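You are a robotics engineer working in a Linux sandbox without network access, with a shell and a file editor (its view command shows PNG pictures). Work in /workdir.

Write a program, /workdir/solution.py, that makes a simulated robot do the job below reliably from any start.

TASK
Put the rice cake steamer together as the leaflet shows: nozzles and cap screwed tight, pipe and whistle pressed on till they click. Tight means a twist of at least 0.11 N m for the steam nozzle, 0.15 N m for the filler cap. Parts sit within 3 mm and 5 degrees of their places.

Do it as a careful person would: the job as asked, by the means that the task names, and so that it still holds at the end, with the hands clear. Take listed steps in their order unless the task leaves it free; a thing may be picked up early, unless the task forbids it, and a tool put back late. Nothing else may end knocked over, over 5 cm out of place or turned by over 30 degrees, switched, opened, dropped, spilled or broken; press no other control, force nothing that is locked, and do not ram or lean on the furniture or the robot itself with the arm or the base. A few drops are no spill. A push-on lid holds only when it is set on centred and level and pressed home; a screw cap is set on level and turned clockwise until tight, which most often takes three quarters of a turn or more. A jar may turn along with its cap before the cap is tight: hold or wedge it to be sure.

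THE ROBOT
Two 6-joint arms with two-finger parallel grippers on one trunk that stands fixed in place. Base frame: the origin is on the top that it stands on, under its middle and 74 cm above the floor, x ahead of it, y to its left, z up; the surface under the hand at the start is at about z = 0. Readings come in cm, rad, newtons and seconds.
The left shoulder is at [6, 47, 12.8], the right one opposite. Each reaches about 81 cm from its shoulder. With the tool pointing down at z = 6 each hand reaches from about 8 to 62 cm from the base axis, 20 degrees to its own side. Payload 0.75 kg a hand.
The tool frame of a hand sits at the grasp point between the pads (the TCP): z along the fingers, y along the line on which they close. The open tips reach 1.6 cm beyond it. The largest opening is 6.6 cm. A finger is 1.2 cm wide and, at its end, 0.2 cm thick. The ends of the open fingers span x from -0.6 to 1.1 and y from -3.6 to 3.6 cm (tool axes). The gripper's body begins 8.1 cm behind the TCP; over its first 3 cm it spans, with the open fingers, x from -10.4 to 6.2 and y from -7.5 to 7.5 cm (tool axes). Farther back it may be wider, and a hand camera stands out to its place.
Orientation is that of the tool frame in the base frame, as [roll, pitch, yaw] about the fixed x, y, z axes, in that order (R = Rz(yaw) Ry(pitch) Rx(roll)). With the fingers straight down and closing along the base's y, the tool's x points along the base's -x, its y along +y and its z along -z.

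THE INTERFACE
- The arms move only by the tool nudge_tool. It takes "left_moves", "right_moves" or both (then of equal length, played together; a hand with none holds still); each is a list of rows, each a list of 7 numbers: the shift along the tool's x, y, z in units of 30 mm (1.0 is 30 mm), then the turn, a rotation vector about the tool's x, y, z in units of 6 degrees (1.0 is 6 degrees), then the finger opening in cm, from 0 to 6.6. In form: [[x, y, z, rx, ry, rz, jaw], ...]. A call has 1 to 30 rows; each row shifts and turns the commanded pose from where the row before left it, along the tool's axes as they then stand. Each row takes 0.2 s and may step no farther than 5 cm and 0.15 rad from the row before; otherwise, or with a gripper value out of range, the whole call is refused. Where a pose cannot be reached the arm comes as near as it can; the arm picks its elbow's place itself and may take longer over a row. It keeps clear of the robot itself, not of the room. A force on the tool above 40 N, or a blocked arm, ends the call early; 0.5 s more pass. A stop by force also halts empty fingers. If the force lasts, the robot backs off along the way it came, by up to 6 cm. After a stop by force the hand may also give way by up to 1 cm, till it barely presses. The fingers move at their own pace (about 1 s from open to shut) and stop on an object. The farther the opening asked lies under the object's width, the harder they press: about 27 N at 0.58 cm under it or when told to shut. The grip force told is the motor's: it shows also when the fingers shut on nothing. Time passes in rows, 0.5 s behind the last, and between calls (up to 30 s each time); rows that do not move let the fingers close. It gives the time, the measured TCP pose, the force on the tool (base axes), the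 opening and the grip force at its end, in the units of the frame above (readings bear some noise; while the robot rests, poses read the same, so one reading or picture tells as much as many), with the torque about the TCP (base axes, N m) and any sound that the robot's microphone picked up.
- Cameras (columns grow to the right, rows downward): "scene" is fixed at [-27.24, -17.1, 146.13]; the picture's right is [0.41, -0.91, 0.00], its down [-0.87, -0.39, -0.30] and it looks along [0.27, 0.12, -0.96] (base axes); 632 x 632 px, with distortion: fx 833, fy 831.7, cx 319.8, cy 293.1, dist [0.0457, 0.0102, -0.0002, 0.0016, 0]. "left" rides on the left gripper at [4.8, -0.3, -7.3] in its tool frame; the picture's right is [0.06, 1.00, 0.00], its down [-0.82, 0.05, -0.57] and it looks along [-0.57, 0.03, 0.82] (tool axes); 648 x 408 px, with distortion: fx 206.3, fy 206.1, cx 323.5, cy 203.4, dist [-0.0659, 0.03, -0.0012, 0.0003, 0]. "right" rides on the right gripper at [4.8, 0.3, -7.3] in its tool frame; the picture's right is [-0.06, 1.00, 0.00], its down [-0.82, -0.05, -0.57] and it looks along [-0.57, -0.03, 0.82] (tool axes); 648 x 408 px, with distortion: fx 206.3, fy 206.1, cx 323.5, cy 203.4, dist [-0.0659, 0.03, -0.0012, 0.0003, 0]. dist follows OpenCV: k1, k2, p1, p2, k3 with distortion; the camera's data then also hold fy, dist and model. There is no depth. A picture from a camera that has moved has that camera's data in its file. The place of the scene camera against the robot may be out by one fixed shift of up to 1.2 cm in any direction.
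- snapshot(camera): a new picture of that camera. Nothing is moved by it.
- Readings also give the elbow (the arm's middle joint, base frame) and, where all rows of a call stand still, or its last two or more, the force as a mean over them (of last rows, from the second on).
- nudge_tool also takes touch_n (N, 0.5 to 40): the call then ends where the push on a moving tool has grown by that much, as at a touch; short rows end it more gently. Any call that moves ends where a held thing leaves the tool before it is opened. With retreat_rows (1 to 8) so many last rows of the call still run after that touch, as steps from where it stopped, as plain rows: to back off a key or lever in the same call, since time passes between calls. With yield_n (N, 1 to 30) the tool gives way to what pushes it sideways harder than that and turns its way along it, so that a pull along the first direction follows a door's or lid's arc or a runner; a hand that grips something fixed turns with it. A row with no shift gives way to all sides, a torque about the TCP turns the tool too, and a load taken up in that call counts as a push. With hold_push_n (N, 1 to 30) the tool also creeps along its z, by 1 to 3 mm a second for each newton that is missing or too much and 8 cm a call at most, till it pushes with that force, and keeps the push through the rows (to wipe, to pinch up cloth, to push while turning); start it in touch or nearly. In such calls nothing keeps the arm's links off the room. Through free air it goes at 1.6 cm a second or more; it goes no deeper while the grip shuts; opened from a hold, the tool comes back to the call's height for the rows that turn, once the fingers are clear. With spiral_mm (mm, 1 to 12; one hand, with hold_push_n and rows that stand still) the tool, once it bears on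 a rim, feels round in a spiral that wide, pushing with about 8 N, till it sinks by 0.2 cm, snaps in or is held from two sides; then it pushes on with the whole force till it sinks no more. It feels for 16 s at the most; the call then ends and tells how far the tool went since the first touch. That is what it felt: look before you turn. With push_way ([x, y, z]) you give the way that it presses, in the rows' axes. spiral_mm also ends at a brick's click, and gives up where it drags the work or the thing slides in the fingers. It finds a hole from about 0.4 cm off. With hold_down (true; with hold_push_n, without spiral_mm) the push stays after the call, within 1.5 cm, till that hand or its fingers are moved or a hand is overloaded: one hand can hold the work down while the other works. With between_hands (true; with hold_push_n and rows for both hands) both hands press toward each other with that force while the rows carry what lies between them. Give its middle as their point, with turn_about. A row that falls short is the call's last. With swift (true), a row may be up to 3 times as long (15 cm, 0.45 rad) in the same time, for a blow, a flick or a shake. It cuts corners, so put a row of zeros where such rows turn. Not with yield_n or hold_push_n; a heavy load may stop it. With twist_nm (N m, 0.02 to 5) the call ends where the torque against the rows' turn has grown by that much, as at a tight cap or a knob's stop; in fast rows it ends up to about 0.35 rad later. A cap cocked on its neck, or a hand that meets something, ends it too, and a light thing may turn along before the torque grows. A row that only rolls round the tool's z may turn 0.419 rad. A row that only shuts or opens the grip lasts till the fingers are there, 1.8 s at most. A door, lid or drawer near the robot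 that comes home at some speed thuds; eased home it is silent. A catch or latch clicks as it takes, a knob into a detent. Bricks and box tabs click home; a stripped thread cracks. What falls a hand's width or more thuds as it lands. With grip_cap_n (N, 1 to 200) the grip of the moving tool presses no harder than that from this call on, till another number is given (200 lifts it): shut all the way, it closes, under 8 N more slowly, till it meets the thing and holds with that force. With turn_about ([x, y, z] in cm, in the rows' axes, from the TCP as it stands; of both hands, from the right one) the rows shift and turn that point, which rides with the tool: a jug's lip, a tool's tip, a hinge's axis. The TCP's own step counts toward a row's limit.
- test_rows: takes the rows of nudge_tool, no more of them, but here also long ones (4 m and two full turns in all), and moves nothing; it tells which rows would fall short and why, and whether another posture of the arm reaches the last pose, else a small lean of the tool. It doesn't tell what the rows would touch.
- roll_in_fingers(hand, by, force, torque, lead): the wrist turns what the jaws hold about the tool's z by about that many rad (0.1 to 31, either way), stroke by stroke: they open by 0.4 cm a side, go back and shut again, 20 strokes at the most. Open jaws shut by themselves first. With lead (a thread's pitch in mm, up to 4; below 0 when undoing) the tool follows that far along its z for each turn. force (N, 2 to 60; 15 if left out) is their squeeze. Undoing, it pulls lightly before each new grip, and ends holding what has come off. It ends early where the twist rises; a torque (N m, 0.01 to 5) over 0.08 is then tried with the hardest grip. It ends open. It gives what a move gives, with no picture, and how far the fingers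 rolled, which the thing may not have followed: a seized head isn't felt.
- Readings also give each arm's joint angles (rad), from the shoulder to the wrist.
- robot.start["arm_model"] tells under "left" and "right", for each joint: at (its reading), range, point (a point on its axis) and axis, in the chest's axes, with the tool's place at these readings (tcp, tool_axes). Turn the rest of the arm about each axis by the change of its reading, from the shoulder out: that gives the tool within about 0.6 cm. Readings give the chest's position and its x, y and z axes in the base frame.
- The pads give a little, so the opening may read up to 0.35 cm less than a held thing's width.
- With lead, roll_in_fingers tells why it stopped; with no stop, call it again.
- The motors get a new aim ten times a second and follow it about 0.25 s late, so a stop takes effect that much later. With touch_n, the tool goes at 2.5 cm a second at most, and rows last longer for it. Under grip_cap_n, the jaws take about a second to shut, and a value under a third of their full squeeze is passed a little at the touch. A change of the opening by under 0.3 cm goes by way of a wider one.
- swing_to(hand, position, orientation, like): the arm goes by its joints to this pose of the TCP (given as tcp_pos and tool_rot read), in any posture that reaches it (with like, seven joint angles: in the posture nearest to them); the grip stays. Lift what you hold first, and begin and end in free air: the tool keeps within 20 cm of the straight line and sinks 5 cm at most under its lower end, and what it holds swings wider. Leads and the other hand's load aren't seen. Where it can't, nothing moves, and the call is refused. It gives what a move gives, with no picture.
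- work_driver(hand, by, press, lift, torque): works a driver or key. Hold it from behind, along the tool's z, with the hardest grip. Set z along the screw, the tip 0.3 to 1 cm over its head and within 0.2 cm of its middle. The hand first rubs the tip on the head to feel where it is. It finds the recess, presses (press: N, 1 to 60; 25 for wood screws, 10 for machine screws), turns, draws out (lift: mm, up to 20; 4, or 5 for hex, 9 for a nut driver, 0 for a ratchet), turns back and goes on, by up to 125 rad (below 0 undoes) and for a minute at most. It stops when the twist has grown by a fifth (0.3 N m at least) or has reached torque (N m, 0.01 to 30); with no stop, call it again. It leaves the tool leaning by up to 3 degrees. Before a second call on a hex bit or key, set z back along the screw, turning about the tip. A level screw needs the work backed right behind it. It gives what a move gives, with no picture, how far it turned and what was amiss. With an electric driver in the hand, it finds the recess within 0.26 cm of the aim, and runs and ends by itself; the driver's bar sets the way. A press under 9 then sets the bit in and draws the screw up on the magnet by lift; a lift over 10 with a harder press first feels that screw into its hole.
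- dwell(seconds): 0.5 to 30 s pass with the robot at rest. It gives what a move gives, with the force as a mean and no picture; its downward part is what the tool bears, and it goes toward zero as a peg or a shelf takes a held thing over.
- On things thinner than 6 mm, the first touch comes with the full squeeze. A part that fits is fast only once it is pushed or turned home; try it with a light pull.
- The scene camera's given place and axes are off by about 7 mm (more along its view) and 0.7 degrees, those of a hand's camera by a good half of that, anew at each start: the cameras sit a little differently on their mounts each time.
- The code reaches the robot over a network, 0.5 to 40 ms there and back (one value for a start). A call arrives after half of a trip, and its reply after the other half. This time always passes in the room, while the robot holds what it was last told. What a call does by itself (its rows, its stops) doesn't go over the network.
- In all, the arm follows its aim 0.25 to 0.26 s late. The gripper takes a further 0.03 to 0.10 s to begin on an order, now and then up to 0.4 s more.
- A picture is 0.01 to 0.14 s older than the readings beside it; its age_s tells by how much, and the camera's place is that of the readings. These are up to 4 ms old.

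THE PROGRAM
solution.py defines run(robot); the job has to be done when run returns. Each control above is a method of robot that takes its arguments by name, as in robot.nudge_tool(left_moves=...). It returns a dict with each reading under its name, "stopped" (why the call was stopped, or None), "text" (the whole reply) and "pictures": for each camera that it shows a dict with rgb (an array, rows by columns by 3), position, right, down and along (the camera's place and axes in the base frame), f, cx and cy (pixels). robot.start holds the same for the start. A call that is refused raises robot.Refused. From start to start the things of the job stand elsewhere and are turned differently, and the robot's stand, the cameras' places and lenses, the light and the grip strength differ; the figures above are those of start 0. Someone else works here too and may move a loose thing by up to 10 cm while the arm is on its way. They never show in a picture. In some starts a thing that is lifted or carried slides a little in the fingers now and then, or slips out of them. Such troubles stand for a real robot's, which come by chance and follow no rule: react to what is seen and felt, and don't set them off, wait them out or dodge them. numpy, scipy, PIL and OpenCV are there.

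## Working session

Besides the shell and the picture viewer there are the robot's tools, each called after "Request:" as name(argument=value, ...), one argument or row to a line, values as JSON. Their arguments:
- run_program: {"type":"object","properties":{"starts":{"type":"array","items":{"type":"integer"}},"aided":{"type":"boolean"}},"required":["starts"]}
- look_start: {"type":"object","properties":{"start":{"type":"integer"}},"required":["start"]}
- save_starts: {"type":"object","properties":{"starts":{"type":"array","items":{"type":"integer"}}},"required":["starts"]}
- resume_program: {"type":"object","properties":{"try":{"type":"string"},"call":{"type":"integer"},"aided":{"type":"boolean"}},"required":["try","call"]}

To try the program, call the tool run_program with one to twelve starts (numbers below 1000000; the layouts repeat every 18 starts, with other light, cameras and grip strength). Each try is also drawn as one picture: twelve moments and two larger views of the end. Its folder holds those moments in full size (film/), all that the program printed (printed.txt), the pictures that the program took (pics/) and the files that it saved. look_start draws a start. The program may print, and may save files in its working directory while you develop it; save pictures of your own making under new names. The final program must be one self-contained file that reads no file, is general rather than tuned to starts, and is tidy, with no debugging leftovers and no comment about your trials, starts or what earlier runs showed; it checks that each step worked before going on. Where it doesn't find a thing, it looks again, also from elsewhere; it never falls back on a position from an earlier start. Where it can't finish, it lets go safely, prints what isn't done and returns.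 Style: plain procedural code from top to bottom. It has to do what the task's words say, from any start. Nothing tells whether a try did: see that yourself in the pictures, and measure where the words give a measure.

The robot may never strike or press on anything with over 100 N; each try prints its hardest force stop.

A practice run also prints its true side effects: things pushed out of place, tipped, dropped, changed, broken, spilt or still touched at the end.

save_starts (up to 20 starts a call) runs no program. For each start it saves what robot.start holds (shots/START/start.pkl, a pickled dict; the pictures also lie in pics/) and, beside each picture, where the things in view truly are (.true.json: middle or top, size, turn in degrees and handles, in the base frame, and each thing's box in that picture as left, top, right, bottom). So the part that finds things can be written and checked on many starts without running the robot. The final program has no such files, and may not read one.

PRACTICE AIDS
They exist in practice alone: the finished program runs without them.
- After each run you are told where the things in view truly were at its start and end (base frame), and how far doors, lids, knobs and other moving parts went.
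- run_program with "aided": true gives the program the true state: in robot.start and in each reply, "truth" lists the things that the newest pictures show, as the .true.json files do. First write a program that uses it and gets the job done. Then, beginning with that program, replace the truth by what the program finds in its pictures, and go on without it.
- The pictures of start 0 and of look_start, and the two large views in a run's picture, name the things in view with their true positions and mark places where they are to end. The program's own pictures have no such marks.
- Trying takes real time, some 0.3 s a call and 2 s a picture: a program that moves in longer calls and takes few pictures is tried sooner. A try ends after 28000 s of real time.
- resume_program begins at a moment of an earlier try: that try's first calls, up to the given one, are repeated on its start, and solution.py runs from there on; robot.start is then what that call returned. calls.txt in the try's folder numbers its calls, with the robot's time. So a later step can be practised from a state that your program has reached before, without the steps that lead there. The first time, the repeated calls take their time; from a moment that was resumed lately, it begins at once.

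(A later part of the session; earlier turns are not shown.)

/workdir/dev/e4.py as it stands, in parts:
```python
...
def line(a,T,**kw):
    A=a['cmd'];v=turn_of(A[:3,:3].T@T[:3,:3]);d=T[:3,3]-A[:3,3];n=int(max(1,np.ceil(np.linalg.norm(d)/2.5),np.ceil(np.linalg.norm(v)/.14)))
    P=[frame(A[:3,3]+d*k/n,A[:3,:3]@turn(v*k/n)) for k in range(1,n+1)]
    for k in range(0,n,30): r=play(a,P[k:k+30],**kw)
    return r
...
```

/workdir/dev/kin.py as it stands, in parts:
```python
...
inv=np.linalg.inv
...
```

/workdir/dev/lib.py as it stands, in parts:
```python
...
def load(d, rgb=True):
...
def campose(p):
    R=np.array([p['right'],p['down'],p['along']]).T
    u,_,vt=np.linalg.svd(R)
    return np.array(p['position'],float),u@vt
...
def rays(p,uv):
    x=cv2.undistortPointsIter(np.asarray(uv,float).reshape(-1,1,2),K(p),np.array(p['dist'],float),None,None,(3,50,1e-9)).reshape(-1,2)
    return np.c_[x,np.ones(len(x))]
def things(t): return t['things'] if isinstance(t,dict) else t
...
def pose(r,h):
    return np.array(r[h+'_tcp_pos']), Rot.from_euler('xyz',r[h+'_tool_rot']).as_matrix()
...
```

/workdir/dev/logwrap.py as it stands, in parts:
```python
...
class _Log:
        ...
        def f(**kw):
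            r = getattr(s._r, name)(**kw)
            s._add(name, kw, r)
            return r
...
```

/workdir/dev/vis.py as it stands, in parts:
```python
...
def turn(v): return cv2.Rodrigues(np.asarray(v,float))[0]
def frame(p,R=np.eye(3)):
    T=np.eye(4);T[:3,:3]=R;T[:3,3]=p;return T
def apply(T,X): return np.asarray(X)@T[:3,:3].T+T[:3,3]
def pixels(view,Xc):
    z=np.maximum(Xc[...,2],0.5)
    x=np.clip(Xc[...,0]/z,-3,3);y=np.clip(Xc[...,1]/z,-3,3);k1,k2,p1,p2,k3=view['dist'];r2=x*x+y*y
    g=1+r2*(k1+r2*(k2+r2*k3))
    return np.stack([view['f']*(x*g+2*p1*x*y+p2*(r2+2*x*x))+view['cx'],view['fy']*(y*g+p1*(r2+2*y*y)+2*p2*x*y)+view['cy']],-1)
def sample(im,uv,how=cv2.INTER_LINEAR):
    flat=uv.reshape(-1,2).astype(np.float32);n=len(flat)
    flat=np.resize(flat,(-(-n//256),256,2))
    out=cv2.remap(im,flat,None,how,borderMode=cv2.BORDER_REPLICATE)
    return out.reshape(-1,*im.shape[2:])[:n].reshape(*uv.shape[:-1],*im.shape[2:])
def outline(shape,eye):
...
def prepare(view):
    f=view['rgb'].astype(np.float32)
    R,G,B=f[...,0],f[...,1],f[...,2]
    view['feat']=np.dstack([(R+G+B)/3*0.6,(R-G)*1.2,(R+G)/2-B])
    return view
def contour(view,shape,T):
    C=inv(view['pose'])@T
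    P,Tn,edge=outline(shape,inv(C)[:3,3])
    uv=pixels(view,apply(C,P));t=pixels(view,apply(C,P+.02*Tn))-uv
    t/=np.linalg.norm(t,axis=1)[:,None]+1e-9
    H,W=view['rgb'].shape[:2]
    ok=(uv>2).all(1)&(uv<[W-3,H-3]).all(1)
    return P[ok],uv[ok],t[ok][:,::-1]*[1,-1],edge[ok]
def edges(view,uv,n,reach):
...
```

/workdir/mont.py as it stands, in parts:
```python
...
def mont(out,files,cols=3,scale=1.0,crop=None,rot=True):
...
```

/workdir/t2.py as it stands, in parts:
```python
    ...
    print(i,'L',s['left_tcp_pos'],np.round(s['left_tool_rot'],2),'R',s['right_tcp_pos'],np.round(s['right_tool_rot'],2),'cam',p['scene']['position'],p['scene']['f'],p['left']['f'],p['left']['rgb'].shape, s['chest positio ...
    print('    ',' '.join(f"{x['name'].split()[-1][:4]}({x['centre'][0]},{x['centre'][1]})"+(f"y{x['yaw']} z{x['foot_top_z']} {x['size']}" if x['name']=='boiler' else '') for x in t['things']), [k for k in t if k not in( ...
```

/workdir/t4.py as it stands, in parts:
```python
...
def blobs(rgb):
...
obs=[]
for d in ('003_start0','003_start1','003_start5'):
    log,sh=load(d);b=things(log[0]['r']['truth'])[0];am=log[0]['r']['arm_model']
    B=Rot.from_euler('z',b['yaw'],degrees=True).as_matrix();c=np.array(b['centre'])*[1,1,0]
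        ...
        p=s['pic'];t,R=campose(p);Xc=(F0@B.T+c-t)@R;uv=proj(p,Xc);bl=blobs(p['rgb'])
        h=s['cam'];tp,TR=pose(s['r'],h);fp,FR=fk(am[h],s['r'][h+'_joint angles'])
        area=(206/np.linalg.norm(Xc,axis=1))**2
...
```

```bash
cd /workdir; cat > t10.py <<'E'
from dev.lib import *
ims=[]
for k in ('009','011','013'):
    im=cv2.imread(f'runs/002_start0/pics/{k}_right.png');im=(255*(im/255.)**.55).astype('u1')
    c=cv2.resize(im[150:330,170:480],None,fx=5,fy=5,interpolation=cv2.INTER_CUBIC) if k=='009' else cv2.resize(im[150:240,170:480],None,fx=5,fy=5,interpolation=cv2.INTER_CUBIC)
    for x in range(180,480,20): cv2.putText(c,str(x),((x-170)*5-12,12),0,.45,(255,0,0),1);cv2.line(c,((x-170)*5+2,14),((x-170)*5+2,24),(255,0,0))
    for y in range(160,330,20): cv2.putText(c,str(y),(0,(y-150)*5+6),0,.45,(255,0,0),1)
    ims.append(c)
cv2.imwrite('v/a.png',np.vstack(ims))
E
python3 t10.py
```

```text
(no output)
```

View /workdir/v/a.png

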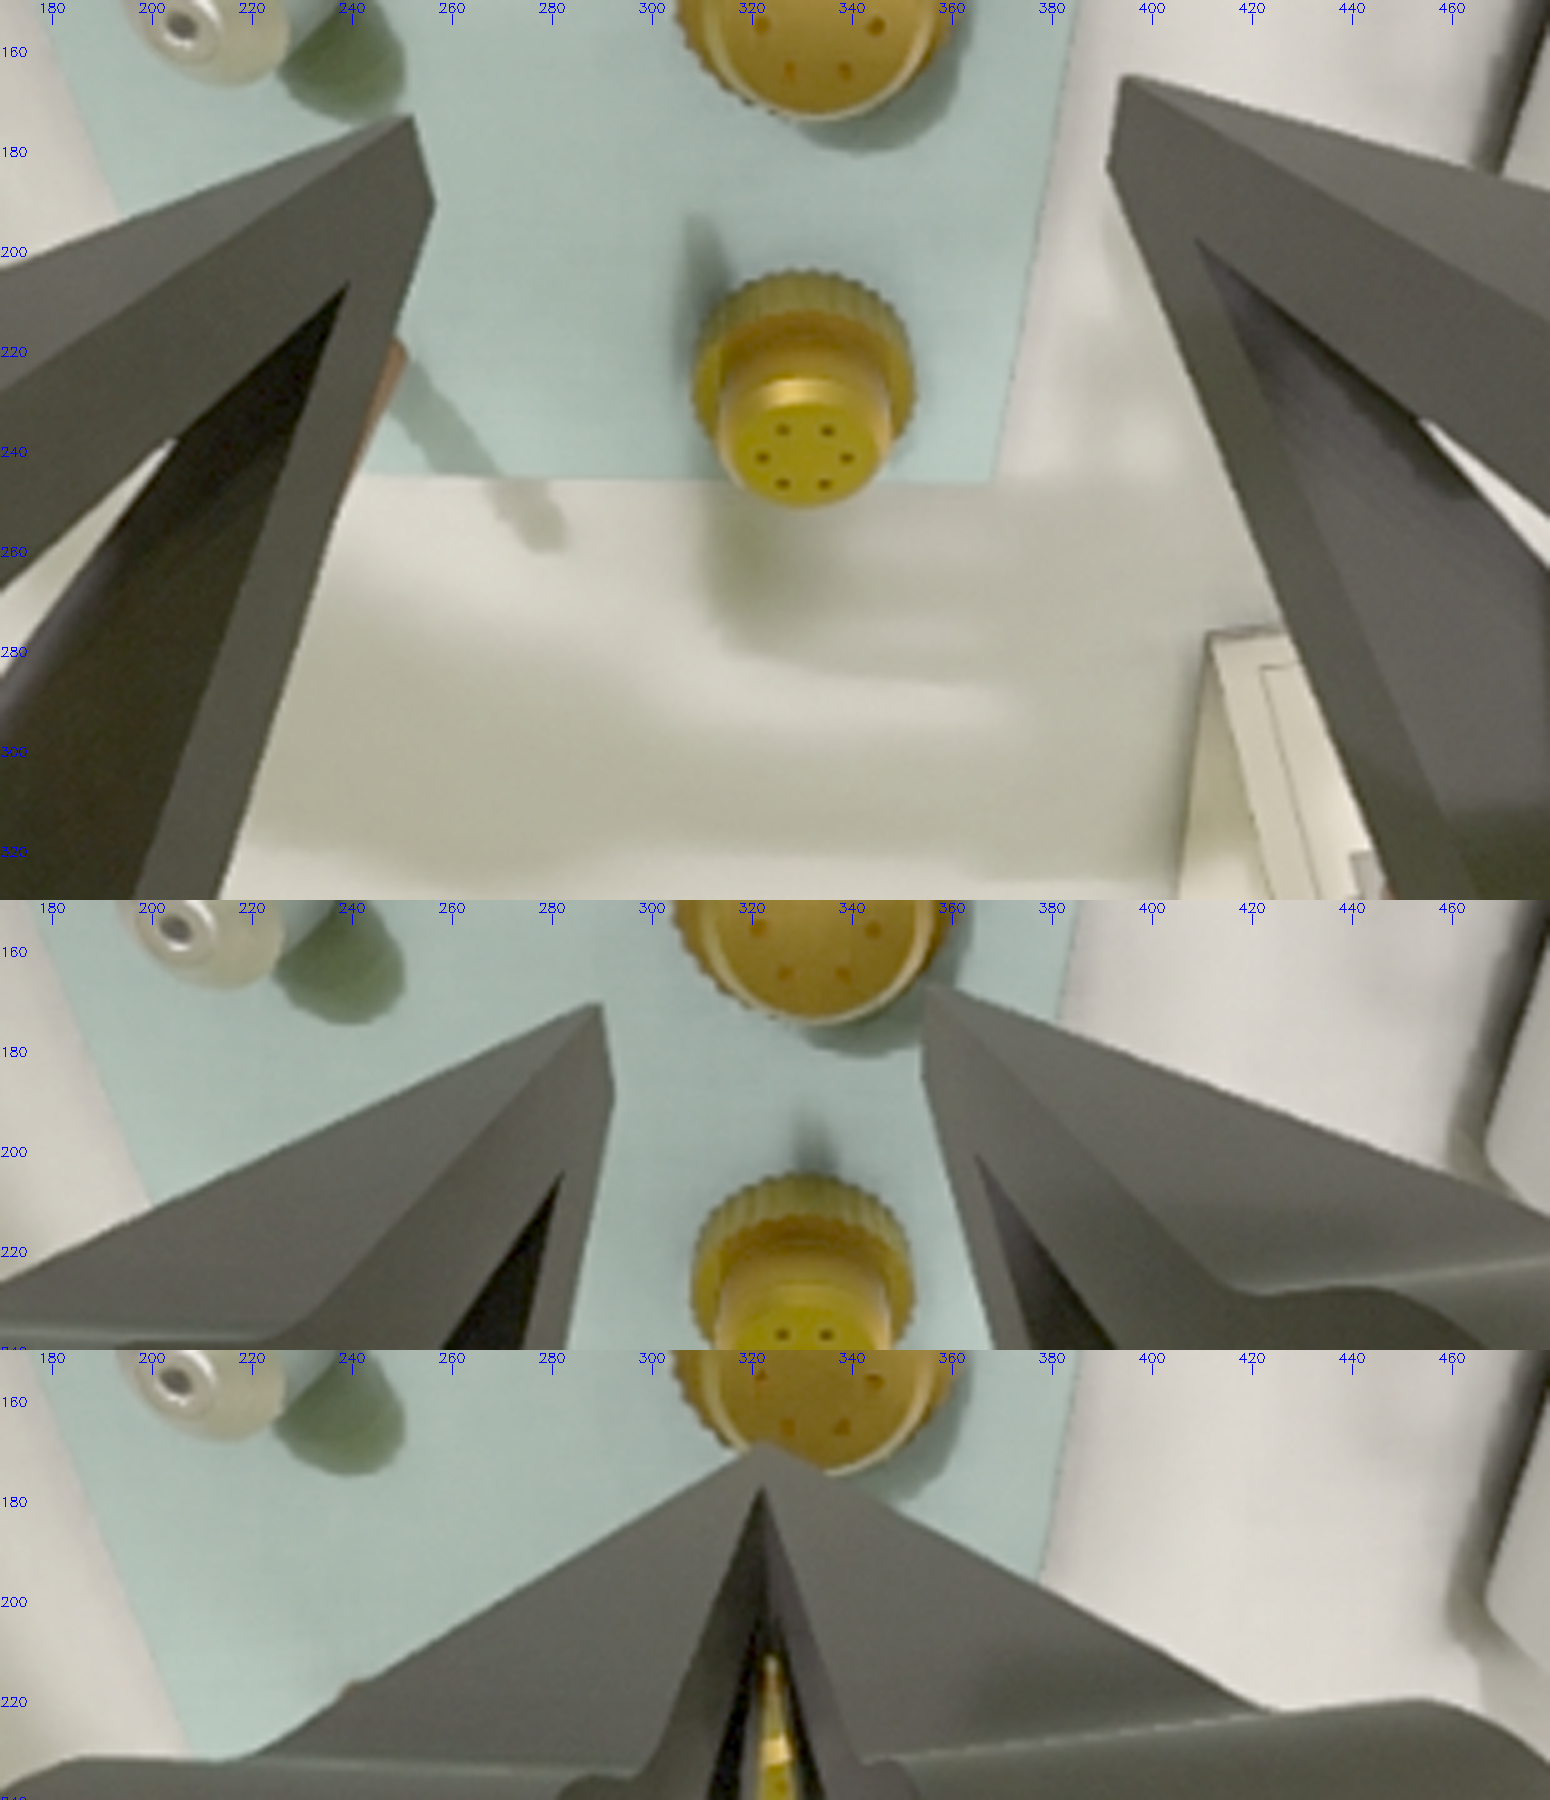

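```bash
cd /workdir; cat > t11.py <<'E'
from dev.lib import *
from dev.vis import *
from scipy.optimize import least_squares
from scipy.sparse import lil_matrix
MK=dict(
 nozzle=(lambda p:dict(wall=[(p[0],0),(p[0],p[1]),(p[2],p[1]+.001),(p[2],p[3]),(p[4],2.6)],rims=[1,4]),[1.97,1.2,1.43,2.35,1.15]),
 cap=(lambda p:dict(wall=[(p[0],0),(p[0],2)],rims=[1]),[1.87]),
 ring=(lambda p:dict(wall=[(p[0],0),(p[0],.5)],bore=p[1],rims=[1]),[1.9,1.36]),
 pipe=(lambda p:dict(wall=[(p[0],0),(p[0],6.5)],bore=p[1],rims=[1]),[.65,.43]),
 mould=(lambda p:dict(wall=[(p[0],0),(p[0],7)],bore=p[1],rims=[1]),[2.05,1.5]),
 lid=(lambda p:dict(wall=[(1.4,0),(1.4,p[0]-.001),(p[5],p[0]),(p[5],p[1]),(p[2],p[3]),(p[2],2.9),(p[4],3.1)],rims=[3]),[.7,1.1,.8,1.6,.65,2.1]),
 whistle=(lambda p:dict(wall=[(p[3],0),(p[3],p[0]),(p[1],p[2])],rims=[1]),[2.1,.5,2.7,1.1]),
 neck=(lambda p:dict(wall=[(p[0],0),(p[0],p[1]),(p[2],p[3])],bore=p[4],rims=[]),[1.3,1.45,1.15,1.7,1.03]),
 stud=(lambda p:dict(wall=[(p[0],0),(p[0],p[1]),(p[2],p[3])],rims=[]),[.5,.8,.4,1.0]),
 spigot=(lambda p:dict(wall=[(p[0],0),(p[0],p[1]),(.3,p[2])],rims=[]),[.4,1.3,1.5]))
SP={k:np.array(v[1],float) for k,v in MK.items()}
def finger(f,s,w=3.3): return np.array([[f[0],s*(w+f[1]),-3],[f[2],s*(w+.1),f[7]],[f[2],s*w,f[7]],[f[3],s*w,f[7]],[f[4],s*w,-4]])
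FP=np.array([1.0,2.2,.45,-.45,-1.2,0,0,1.6])
def fmask(v):
    m=np.zeros((408,648),'u1')
    for s in(-1,1):
        uv=pixels(v,apply(inv(v['mount']),finger(FP,s)));x=0 if s<0 else 648
        cv2.fillPoly(m,[np.r_[[[x,uv[0,1]-8]],uv,[[uv[-1,0]+s*30,408],[x,408]]].astype(np.int32)],1)
    return cv2.dilate(m,np.ones((7,7),'u1'))
views=[];runs=['003_start0','003_start1','003_start5','006_start0','006_start7','006_start10'];LM=[]
for d in runs:
    log,sh=load(d);T=things(log[0]['r']['truth']);am=log[0]['r']['arm_model']
    B=frame(np.array(T[0]['centre'])*[1,1,0],turn([0,0,np.radians(T[0]['yaw'])]))
    P={}
    for k,t in enumerate(T[1:]): P[k]=(t['name'].split()[-1],np.r_[t['centre'][:2],t['foot_top_z'][0]])
    P[15]=('whistle',(P[13][1]+P[14][1])/2)
    for s in sh[3:]:
        h=s['cam'];v=prepare(dict(s['pic']));v['read']=frame(*campose(v));tool=frame(*pose(s['r'],h))
        q=np.array(s['r'][h+'_joint angles']);_,_,ax,pt=fk(am[h],q,True)
        ms=[(1,0.8,(pt[1]+pt[2])/2),(2,0.9,(pt[2]+pt[4])/2),(5,0.8,0.6*pt[4]+0.4*tool[:3,3])]
        v.update(ax=ax,pt=pt,tau=np.array([sum(ax[j]@np.cross((c-pt[j])/100,[0,0,-9.81*m]) for k,m,c in ms if k>=j) for j in range(6)]),m0=inv(tool)@v['read'],run=d,key=(d[4:],h),B=B,P=P,h=h)
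        v['feat']=v['feat'].astype('f4');views.append(v)
for h in('left','right'):
    M=np.array([v['m0'] for v in views if v['h']==h]);m=np.median(M,0);u,_,vt=np.linalg.svd(m[:3,:3]);m[:3,:3]=u@vt;print(h,m[:3].round(4).tolist())
    for v in views:
        if v['h']==h: v['m0']=m
keys=sorted({v['key'] for v in views});starts=sorted({k[0] for k in keys})
def place(v,a,comp):
    dq=np.radians(a[:6]+comp*v['tau']);C=np.eye(4)
    for j in range(6):
        Q=turn(v['ax'][j]*dq[j]);C=C@frame(v['pt'][j]-Q@v['pt'][j],Q)
    E=frame(a[6:9],turn(np.radians(a[9:12])));v['mount']=v['m0']@E;v['pose']=C@v['read']@E
def marks(v,g,bo):
    B=v['B']@frame([bo[0],bo[1],0],turn([0,0,np.radians(bo[2])]))
    L=[('stud',[k*g[0],g[1],g[2]]) for k in(-1.5,-.5,.5,1.5)]+[('spigot',[g[3],g[4],g[2]]),('neck',[g[5],g[6],g[2]])]
    return [(n,apply(B,x)) for n,x in L]+list(v['P'].values())
def fitxy(v,kind,x,reach):
    sh=MK[kind][0](SP[kind]);x=x.copy()
    for r in ([reach] if reach>3 else [])+[2,1.2]:
        P,uv,n,e=contour(v,sh,frame(x));full=len(outline(sh,v['pose'][:3,3]-x)[0])
        ok=sample(v['mask'],uv,cv2.INTER_NEAREST)==0 if len(uv) else []
        if np.sum(ok)<.9*full: return None
        P,uv,n=P[ok],uv[ok],n[ok]
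        Jx=np.stack([(pixels(v,apply(inv(v['pose']),P+x+dd))-uv)*100 for dd in np.eye(3)[:2]*.01],2)
        if r>3:
            sft=np.mgrid[-r:r+1,-r:r+1].reshape(2,-1).T;X=uv+sft[:,None]
            g=np.linalg.norm(sample(v['feat'],X+n)-sample(v['feat'],X-n),axis=2);sc=(g/(g+25)).mean(1)
            x[:2]+=np.linalg.solve(Jx.mean(0),sft[sc.argmax()]);continue
        s,g=edges(v,uv,n,r);A=np.einsum('ni,nij->nj',n,Jx);dx=np.zeros(2)
        for _ in range(4):
            w=g/(g+15)/(1+((s-A@dx)/.5)**2);dx=np.linalg.solve((A.T*w)@A+1e-3*np.eye(2),(A.T*w)@s)
        x[:2]+=dx
    return x,w.mean(),(P,uv+s[:,None]*n,n,g)
def fpts(f,s):
    F=finger(f,s);return [(F[a],F[b],t) for a,b,ts in((0,1,np.linspace(.45,.92,8)),(2,3,np.linspace(.2,.8,5)),(3,4,np.linspace(.06,.8,10))) for t in ts]
def fuv(v,f):
    L=fpts(f,-1)+fpts(f,1);X=np.array([a+t*(b-a) for a,b,t in L]);D=np.array([b-a for a,b,t in L]);M=inv(v['mount'])
    uv=pixels(v,apply(M,X));t=pixels(v,apply(M,X+.01*D))-uv;t/=np.linalg.norm(t,axis=1)[:,None];return uv,t[:,::-1]*[1,-1]
E
cat > t12.py <<'E'
exec(open('t11.py').read())
F0=np.array([[-9.9,-3.3,9.],[-3.3,-3.3,9.],[3.3,-3.3,9.],[9.9,-3.3,9.],[6.6,4.1,9.2]])
exec(open('t4.py').read().split('obs=[]')[0].split('9.4]])')[1])
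# first pass from blobs
A=np.zeros((len(keys),12));comp=np.zeros(6);g=np.array([6.6,-3.3,8.5,6.6,4.1,-6.6,4.1]);BO=np.zeros((len(starts),3))
for ki,key in enumerate(keys):
    vs=[v for v in views if v['key']==key];O=[]
    for v in vs:
        place(v,A[ki],comp);X=apply(v['B'],F0);Xc=apply(inv(v['pose']),X);uv=pixels(v,Xc);bl=blobs(v['rgb']);area=(206/np.linalg.norm(Xc,axis=1))**2;best=None
        for i in range(5):
            for k in range(len(bl)):
                sft=bl[k,:2]-uv[i]
                if np.linalg.norm(sft)>35: continue
                D=np.linalg.norm(uv[:,None]+sft-bl[None,:,:2],axis=2)+100*(np.abs(np.log(bl[None,:,2]/area[:,None]))>0.8);sc=np.minimum(D.min(1),12).sum()
                if best is None or sc<best[0]: best=(sc,D.argmin(1),D.min(1)<12)
        if best and best[2].sum()>=3: O.append((v,X[best[2]],bl[best[1][best[2]],:2]))
    def res(a):
        o=[.3*a/np.array([3]*6+[.25]*3+[.3]*3)]
        for v,X,uv in O: place(v,a,comp);o.append((pixels(v,apply(inv(v['pose']),X))-uv).ravel())
        return np.concatenate(o)
    A[ki]=least_squares(res,A[ki],loss='soft_l1',f_scale=.7).x
# fingertip corners picked by hand in one picture give the first finger model
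ki=keys.index(('start0','right'));v=[v for v in views if v['key']==keys[ki]][0];place(v,A[ki],comp)
def hit(uv,y):
    d=v['mount'][:3,:3]@rays(v,uv)[0];o=v['mount'][:3,3];return o+d*(y-o[1])/d[1]
print(hit([251.8,172.4],-3.3),hit([256.3,189.8],-3.3),hit([213,328],-3.3),hit([393.8,164.5],3.3),hit([390.8,183],3.3),hit([446,328],3.3))
pickle.dump((A,comp,g,BO,SP,FP),open('v/cal.pkl','wb'));print(keys);print(A)
E
time python3 t12.py
```

```text
left [[0.0591, -0.8169, -0.5738, 4.7912], [0.9983, 0.0483, 0.0342, -0.2645], [-0.0002, -0.5748, 0.8183, -7.31]]
right [[-0.0603, -0.8164, -0.5744, 4.7693], [0.9982, -0.0492, -0.0349, 0.2807], [0.0002, -0.5754, 0.8178, -7.3136]]
[ 0.89 -3.3   1.35] [-0.02 -3.3   1.31] [-0.98 -3.3  -4.58] [0.7  3.3  1.68] [-0.33  3.3   1.74] [-1.55  3.3  -4.6 ]
[('start0', 'left'), ('start0', 'right'), ('start1', 'left'), ('start1', 'right'), ('start10', 'left'), ('start10', 'right'), ('start5', 'left'), ('start5', 'right'), ('start7', 'left'), ('start7', 'right')]
[[ 0.89  0.1  -0.15 -5.15  1.24 -0.56  0.3   0.09  0.03  1.26 -0.27 -0.27]
 [-0.83  0.11 -0.38 -0.03  1.85  0.27 -0.18 -0.15  0.03  0.29  0.73  0.45]
 [-0.75  0.2  -0.58  1.29  2.01 -0.37  0.11  0.13  0.33 -0.73 -0.41 -0.17]
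 [ 1.65  0.47 -0.1  -4.1  -1.89 -2.29  0.58  0.34 -0.84  0.54 -0.04 -0.15]
 [-0.61 -0.61 -0.08  1.09  0.42  1.28 -0.11 -0.05 -0.12  0.12 -0.08 -0.05]
 [ 0.03 -0.05 -0.49 -0.12 -0.17 -1.92 -0.26 -0.26 -0.51  0.03  0.38  0.26]
 [ 1.39  0.14 -0.02 -2.85 -2.13 -0.69  0.18  0.06  0.92  0.34  1.05  0.54]
 [ 0.71  0.21 -0.28 -1.33 -1.04  0.35  0.21 -0.07 -0.09 -0.18 -0.46 -0.36]
 [ 0.32 -0.03 -0.18  1.82 -2.69 -0.99 -0.21  0.24  0.64 -0.73  0.46  0.38]
 [-0.92 -0.38 -0.35  5.19 -1.69  1.36  0.7  -0.39 -0.31 -0.32 -0.67 -0.46]]
real	0m7.997s
user	0m5.893s
sys	0m1.423s
```

```bash
cd /workdir; cat > t13.py <<'E'
exec(open('t11.py').read())
A,comp,g,BO,SP,FP=pickle.load(open('v/cal.pkl','rb'))
first=FP[2]==.45
if first: FP=np.array([1.0,2.2,.75,-.2,-1.2,0,0,1.6])
DX=np.zeros((len(starts),16,2))
for it in range(3):
    O=[]
    for v in views:
        ki=keys.index(v['key']);si=starts.index(v['key'][0]);place(v,A[ki],comp);v['mask']=fmask(v);o=[]
        for li,(kind,x) in enumerate(marks(v,g,BO[si])):
            if li>=6: x=x+np.r_[DX[si,li-6],0]
            Xc=apply(inv(v['pose']),x);eye=v['pose'][:3,3]-x
            if Xc[2]<4 or np.linalg.norm(Xc)>(26 if li<6 else 32) or np.hypot(*eye[:2])>eye[2]*1.4: continue
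            if li>=6 and not d_ok(v,x) if False else False: continue
            r=fitxy(v,kind,x,5 if it==0 else 2)
            if r and r[1]>.42: o.append((li,kind,r[0],pixels(v,apply(inv(v['pose']),r[0]+[0,0,.8])),r[2]))
        uv,n=fuv(v,FP);s,gg=edges(v,uv,n,8 if first and it==0 else 3)
        O.append((v,ki,si,o,uv+s[:,None]*n,n,gg/(gg+15)))
    nA=A.size;nS=len(starts)
    def unpack(x): return x[:nA].reshape(-1,12),x[nA:nA+6],x[nA+6:nA+13],x[nA+13:nA+21],x[nA+21:nA+21+3*nS].reshape(-1,3),x[nA+21+3*nS:].reshape(nS,16,2)
    def vres(O1,A,comp,g,FP,BO,DX):
        v,ki,si,o,fu,fn,fw=O1;place(v,A[ki],comp);M=marks(v,g,BO[si])
        X=np.array([M[li][1]+[0,0,.8]+(np.r_[DX[si,li-6],0] if li>=6 else 0) for li,*_ in o]).reshape(-1,3)
        return np.r_[(pixels(v,apply(inv(v['pose']),X))-np.array([q[3] for q in o]).reshape(-1,2)).ravel(),((fuv(v,FP)[0]-fu)*fn).sum(1)*fw*.25]
    x=np.r_[A.ravel(),comp,g,FP,BO.ravel(),DX.ravel()];sd=np.r_[np.tile([3]*6+[.25]*3+[.3]*3,len(keys)),[1]*6,[10]*7,[1]*8,np.tile([.03,.03,.3],nS),np.tile([.04]*30+[.1]*2,nS)]
    x0=np.r_[np.zeros(nA+6),g,FP,np.zeros(3*nS+32*nS)]
    for _ in range(2):
        H=np.diag((.25/sd)**2);b=H@(x0-x);R=[]
        for O1 in O:
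            ki,si=O1[1:3];r=vres(O1,*unpack(x));idx=np.r_[12*ki:12*ki+12,nA:nA+21,nA+21+3*si:nA+24+3*si,[nA+21+3*nS+32*si+2*(q[0]-6)+k for q in O1[3] if q[0]>=6 for k in(0,1)]].astype(int)
            Jm=np.array([(vres(O1,*unpack(x+1e-3*(np.arange(len(x))==i)))-r)*1e3 for i in idx]).T;w=1/(1+(r/.5)**2)
            H[np.ix_(idx,idx)]+=(Jm.T*w)@Jm;b[idx]-=(Jm.T*w)@r;R.append(r)
        x=x+np.linalg.solve(H,b)
    A,comp,g,FP,BO,DX=unpack(x);E={}
    for O1 in O:
        r=vres(O1,*unpack(x))
        for k,q in enumerate(O1[3]): E.setdefault(q[1],[]).append(r[2*k:2*k+2])
        E.setdefault('finger',[]).extend(r[2*len(O1[3]):].reshape(-1,2)*4)
    print('med',{k:(len(e),round(float(np.median(np.abs(e))),2),round(float(np.percentile(np.abs(e),90)),2)) for k,e in E.items()});print('comp',comp,'g',g,'FP',FP)
    # shapes
    for kind in MK:
        mk=MK[kind][0];p=SP[kind];D=[]
        wl=lambda p:np.array(mk(p)['wall']+[(mk(p).get('bore',0),mk(p)['wall'][-1][1])])
        w0=wl(p)
        for O1 in O:
            for li,k,xx,_,(P,tg,n,gg) in O1[3]:
                if k!=kind: continue
                v=O1[0];xx=marks(v,g,BO[O1[2]])[li][1]+(np.r_[DX[O1[2],li-6],0] if li>=6 else 0)
                rz=np.c_[np.hypot(P[:,0],P[:,1]),P[:,2]];dd=np.linalg.norm(rz[:,None]-w0,axis=2);W=(dd<1e-6)*1.
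                for i in np.where(W.sum(1)==0)[0]:
                    j=max(j for j in range(len(w0)-2) if w0[j,1]<=rz[i,1]);f=(rz[i,1]-w0[j,1])/(w0[j+1,1]-w0[j,1]);W[i,j]=1-f;W[i,j+1]=f
                D.append((v,xx,P[:,:2]/rz[:,:1],W/W.sum(1)[:,None],tg,n,gg/(gg+15)))
        def res(q):
            w=wl(q);o=[(q-p)*10]
            for v,xx,u,W,tg,n,gg in D:
                rz=W@w;o.append(((pixels(v,apply(inv(v['pose']),np.c_[u*rz[:,:1],rz[:,1]]+xx))-tg)*n).sum(1)*gg)
            return np.concatenate(o)
        SP[kind]=least_squares(res,p,loss='cauchy',f_scale=.5,max_nfev=8).x
print(SP);print(A);print(BO);print(np.sqrt(np.diag(inv(H)))[[*range(12),*range(nA,nA+21)]])
pickle.dump((A,comp,g,BO,SP,FP),open('v/cal.pkl','wb'))
E
time python3 t13.py
```

```text
left [[0.0591, -0.8169, -0.5738, 4.7912], [0.9983, 0.0483, 0.0342, -0.2645], [-0.0002, -0.5748, 0.8183, -7.31]]
right [[-0.0603, -0.8164, -0.5744, 4.7693], [0.9982, -0.0492, -0.0349, 0.2807], [0.0002, -0.5754, 0.8178, -7.3136]]
med {'stud': (257, 0.28, 0.94), 'nozzle': (57, 0.37, 1.82), 'finger': (4278, 0.34, 2.65), 'spigot': (16, 0.41, 1.03), 'neck': (21, 0.3, 0.8), 'lid': (48, 0.36, 2.93), 'pipe': (8, 0.91, 3.68), 'whistle': (9, 0.64, 1.99), 'cap': (8, 0.31, 1.72), 'ring': (13, 0.42, 3.04), 'mould': (17, 0.27, 2.77)}
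comp [ 0.   -0.02  0.15 -0.09 -0.09 -0.  ] g [ 6.61 -3.36  8.41  6.63  4.04 -6.62  4.05] FP [ 1.03  2.92  0.89 -0.15 -1.05  0.    0.    1.62]
med {'stud': (272, 0.24, 0.75), 'spigot': (82, 0.23, 0.64), 'nozzle': (62, 0.22, 1.07), 'finger': (4278, 0.16, 0.54), 'neck': (38, 0.25, 0.65), 'lid': (34, 0.19, 1.37), 'whistle': (8, 0.12, 0.82), 'cap': (5, 0.25, 1.03), 'ring': (12, 0.32, 1.78), 'mould': (14, 0.19, 0.64)}
comp [ 0.   -0.04  0.16 -0.49 -0.37 -0.  ] g [ 6.61 -3.36  8.42  6.62  4.05 -6.62  4.05] FP [ 0.33  5.28  0.87 -0.15 -1.06  0.    0.    1.51]
med {'stud': (281, 0.25, 0.81), 'spigot': (89, 0.23, 0.59), 'nozzle': (65, 0.2, 1.12), 'finger': (4278, 0.17, 0.51), 'neck': (40, 0.29, 0.86), 'lid': (36, 0.15, 1.44), 'whistle': (8, 0.19, 0.65), 'cap': (6, 0.2, 1.12), 'ring': (12, 0.4, 1.58), 'mould': (13, 0.13, 0.69)}
comp [ 0.   -0.04  0.13 -0.65 -0.4  -0.01] g [ 6.61 -3.36  8.41  6.61  4.05 -6.62  4.04] FP [-0.25  7.52  0.88 -0.15 -1.07  0.    0.    1.48]
{'nozzle': array([1.96, 1.15, 1.45, 2.21, 1.22]), 'cap': array([1.87]), 'ring': array([1.9 , 1.34]), 'pipe': array([0.71, 0.42]), 'mould': array([2.04, 1.51]), 'lid': array([0.87, 1.09, 0.87, 1.6 , 0.7 , 2.08]), 'whistle': array([2.19, 0.5 , 2.7 , 1.08]), 'neck': array([1.31, 1.39, 1.05, 1.74, 1.04]), 'stud': array([0.48, 0.79, 0.39, 0.94]), 'spigot': array([0.37, 1.12, 1.3 ])}
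[[ 0.74  1.06 -1.25 -5.2   1.76 -0.34  0.05 -0.15 -0.2   0.45 -0.39  0.34]
 [-0.63  0.47 -0.69 -0.06  1.49  0.57 -0.08 -0.18 -0.06  0.11  0.59 -0.03]
 [-0.89  0.23 -0.39  1.57  1.19 -0.37  0.01  0.2   0.36 -0.57 -0.2  -0.37]
 [ 1.93  0.82 -0.58 -4.51 -1.85 -2.02  0.25  0.09 -0.84  0.07  0.82 -0.08]
 [-0.51 -0.31 -0.05  1.1  -0.08  1.46 -0.09  0.06 -0.17  0.19 -0.32  0.18]
 [ 0.24  0.45 -0.96 -0.3  -0.22 -1.61 -0.39 -0.3  -0.51 -0.17  0.7   0.13]
 [ 1.55  0.74 -0.6  -2.9  -2.39 -1.48  0.41 -0.2   0.74 -0.12  1.06  0.05]
 [ 0.61  0.64 -0.63 -1.02 -1.25  0.87 -0.14 -0.05 -0.17 -0.25  0.4  -0.42]
 [ 0.27  0.45 -0.11  2.15 -3.35 -1.19  0.01  0.43  0.45 -0.61  0.11 -0.21]
 [-0.7   0.15 -0.45  5.3  -2.08  4.36 -0.05 -0.38 -0.7  -0.78  1.77 -2.15]]
[[-0.1  -0.1   0.17]
 [ 0.11  0.02  0.57]
 [ 0.   -0.03  0.37]
 [-0.02  0.12 -0.59]
 [ 0.01 -0.01 -0.03]]
[0.12 0.27 0.65 0.12 0.24 0.22 0.03 0.06 0.07 0.16 0.16 0.11 4.   0.02 0.18 0.33 0.41 4.   0.01 0.07 0.07 0.02 0.07 0.02 0.07 0.68 1.79 0.02 0.03 0.04 4.   4.   0.08]
real	0m37.745s
user	0m36.642s
sys	0m0.927s
```

```bash
cd /workdir; cat >> t13.py <<'E'
out=[]
for O1 in O:
    v=O1[0];n=len(O1[3]);r=vres(O1,*unpack(x));fr=r[2*n:]*4;r=r[:2*n].reshape(-1,2)
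    if n>=3: out.append((v['key'],os.path.basename(v['file']),n,np.median(r,0),np.median(abs(r-np.median(r,0))),np.median(abs(fr)),v['age_s']))
for k in keys:
    o=[q for q in out if q[0]==k]
    print(k,len(o),'common',np.median([abs(q[3]) for q in o],0),'max',np.max([abs(q[3]) for q in o],0),'rest %.2f finger %.2f'%(np.median([q[4] for q in o]),np.median([q[5] for q in o])))
for q in out:
    if q[0] in (('start7','right'),('start0','right')): print(q[1][:3],q[2],q[3],'%.2f'%q[4],q[6],end=' | ')
ims=[]
for O1 in [o for o in O if o[0]['key'] in(('start7','right'),('start10','left'))][1::3][:9]:
    v=O1[0];im=cv2.resize(v['rgb'][:,:,::-1],None,fx=2,fy=2,interpolation=cv2.INTER_CUBIC)
    for kind,xx in marks(v,g,BO[O1[2]]):
        if apply(inv(v['pose']),xx)[2]<4: continue
        for u in contour(v,MK[kind][0](SP[kind]),frame(xx))[1]: im[int(u[1]*2+1),int(u[0]*2+1)]=(255,0,255)
    for u in fuv(v,FP)[0]: cv2.circle(im,(int(u[0]*2+1),int(u[1]*2+1)),1,(0,255,255),-1)
    ims.append(im[:560,330:960][::-1,::-1])
mont('v/a.png',ims,3,1)
E
sed -i 's/for it in range(3)/for it in range(2)/' t13.py; python3 t13.py | tail -12
```

```text
[0.12 0.27 0.64 0.12 0.24 0.26 0.04 0.05 0.07 0.14 0.19 0.16 4.   0.02 0.18 0.33 0.41 4.   0.01 0.07 0.07 0.02 0.07 0.02 0.07 0.42 1.28 0.02 0.03 0.03 4.   4.   0.07]
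('start0', 'left') 15 common [0.24 0.31] max [1.38 1.4 ] rest 0.12 finger 0.08
('start0', 'right') 26 common [0.22 0.13] max [0.75 1.75] rest 0.07 finger 0.06
('start1', 'left') 15 common [0.15 0.19] max [0.33 0.46] rest 0.08 finger 0.21
('start1', 'right') 9 common [0.1  0.07] max [0.28 0.4 ] rest 0.06 finger 0.11
('start10', 'left') 6 common [0.13 0.2 ] max [0.47 0.88] rest 0.09 finger 0.12
('start10', 'right') 10 common [0.12 0.11] max [0.25 1.22] rest 0.10 finger 0.13
('start5', 'left') 13 common [0.21 0.31] max [0.62 0.97] rest 0.08 finger 0.12
('start5', 'right') 13 common [0.19 0.19] max [0.85 0.88] rest 0.15 finger 0.07
('start7', 'left') 6 common [0.28 0.37] max [2.04 0.98] rest 0.18 finger 0.32
('start7', 'right') 7 common [0.14 0.22] max [1.55 0.63] rest 0.20 finger 0.19
008 4 [ 0.39 -0.11] 0.03 0.019 | 010 5 [ 0.36 -0.42] 0.10 0.044 | 013 4 [-0.19 -0.11] 0.05 0.027 | 015 3 [-0.31 -0.47] 0.04 0.02 | 017 5 [0.17 0.38] 0.09 0.044 | 019 4 [-0.04  0.18] 0.05 0.039 | 022 3 [-0.49 -0.13] 0.04 0.033 | 024 4 [-0.14  0.29] 0.04 0.016 | 026 3 [ 0.1  -0.14] 0.04 0.041 | 029 3 [-0.29 -0.23] 0.07 0.032 | 033 4 [0.24 0.31] 0.11 0.015 | 036 4 [-0.22  0.06] 0.04 0.032 | 038 4 [0.22 0.04] 0.11 0.026 | 040 4 [ 0.02 -0.45] 0.03 0.02 | 042 5 [0.05 0.  ] 0.06 0.047 | 007 3 [0.75 0.09] 0.07 0.034 | 009 4 [ 0.01 -0.03] 0.07 0.028 | 011 6 [-0.11 -0.04] 0.10 0.015 | 024 3 [-0.21  1.62] 0.61 0.026 | 035 4 [-0.38 -0.12] 0.16 0.03 | 046 4 [-0.1  -1.75] 0.12 0.015 | 050 5 [0.04 0.1 ] 0.11 0.021 | 061 5 [ 0.25 -0.05] 0.05 0.019 | 072 5 [ 0.22 -0.13] 0.12 0.014 | 085 6 [-0.29  0.13] 0.19 0.045 | 087 4 [-0.25  0.48] 0.11 0.029 | 009 5 [-1.55 -0.01] 0.21 0.08 | 012 7 [0.5  0.01] 0.15 0.086 | 024 3 [ 0.01 -0.24] 0.06 0.092 | 050 4 [ 0.04 -0.26] 0.59 0.078 | 072 4 [-0.14  0.06] 0.15 0.074 | 085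 6 [0.32 0.22] 0.20 0.078 | 087 4 [-0.07 -0.63] 0.22 0.073 | 
```

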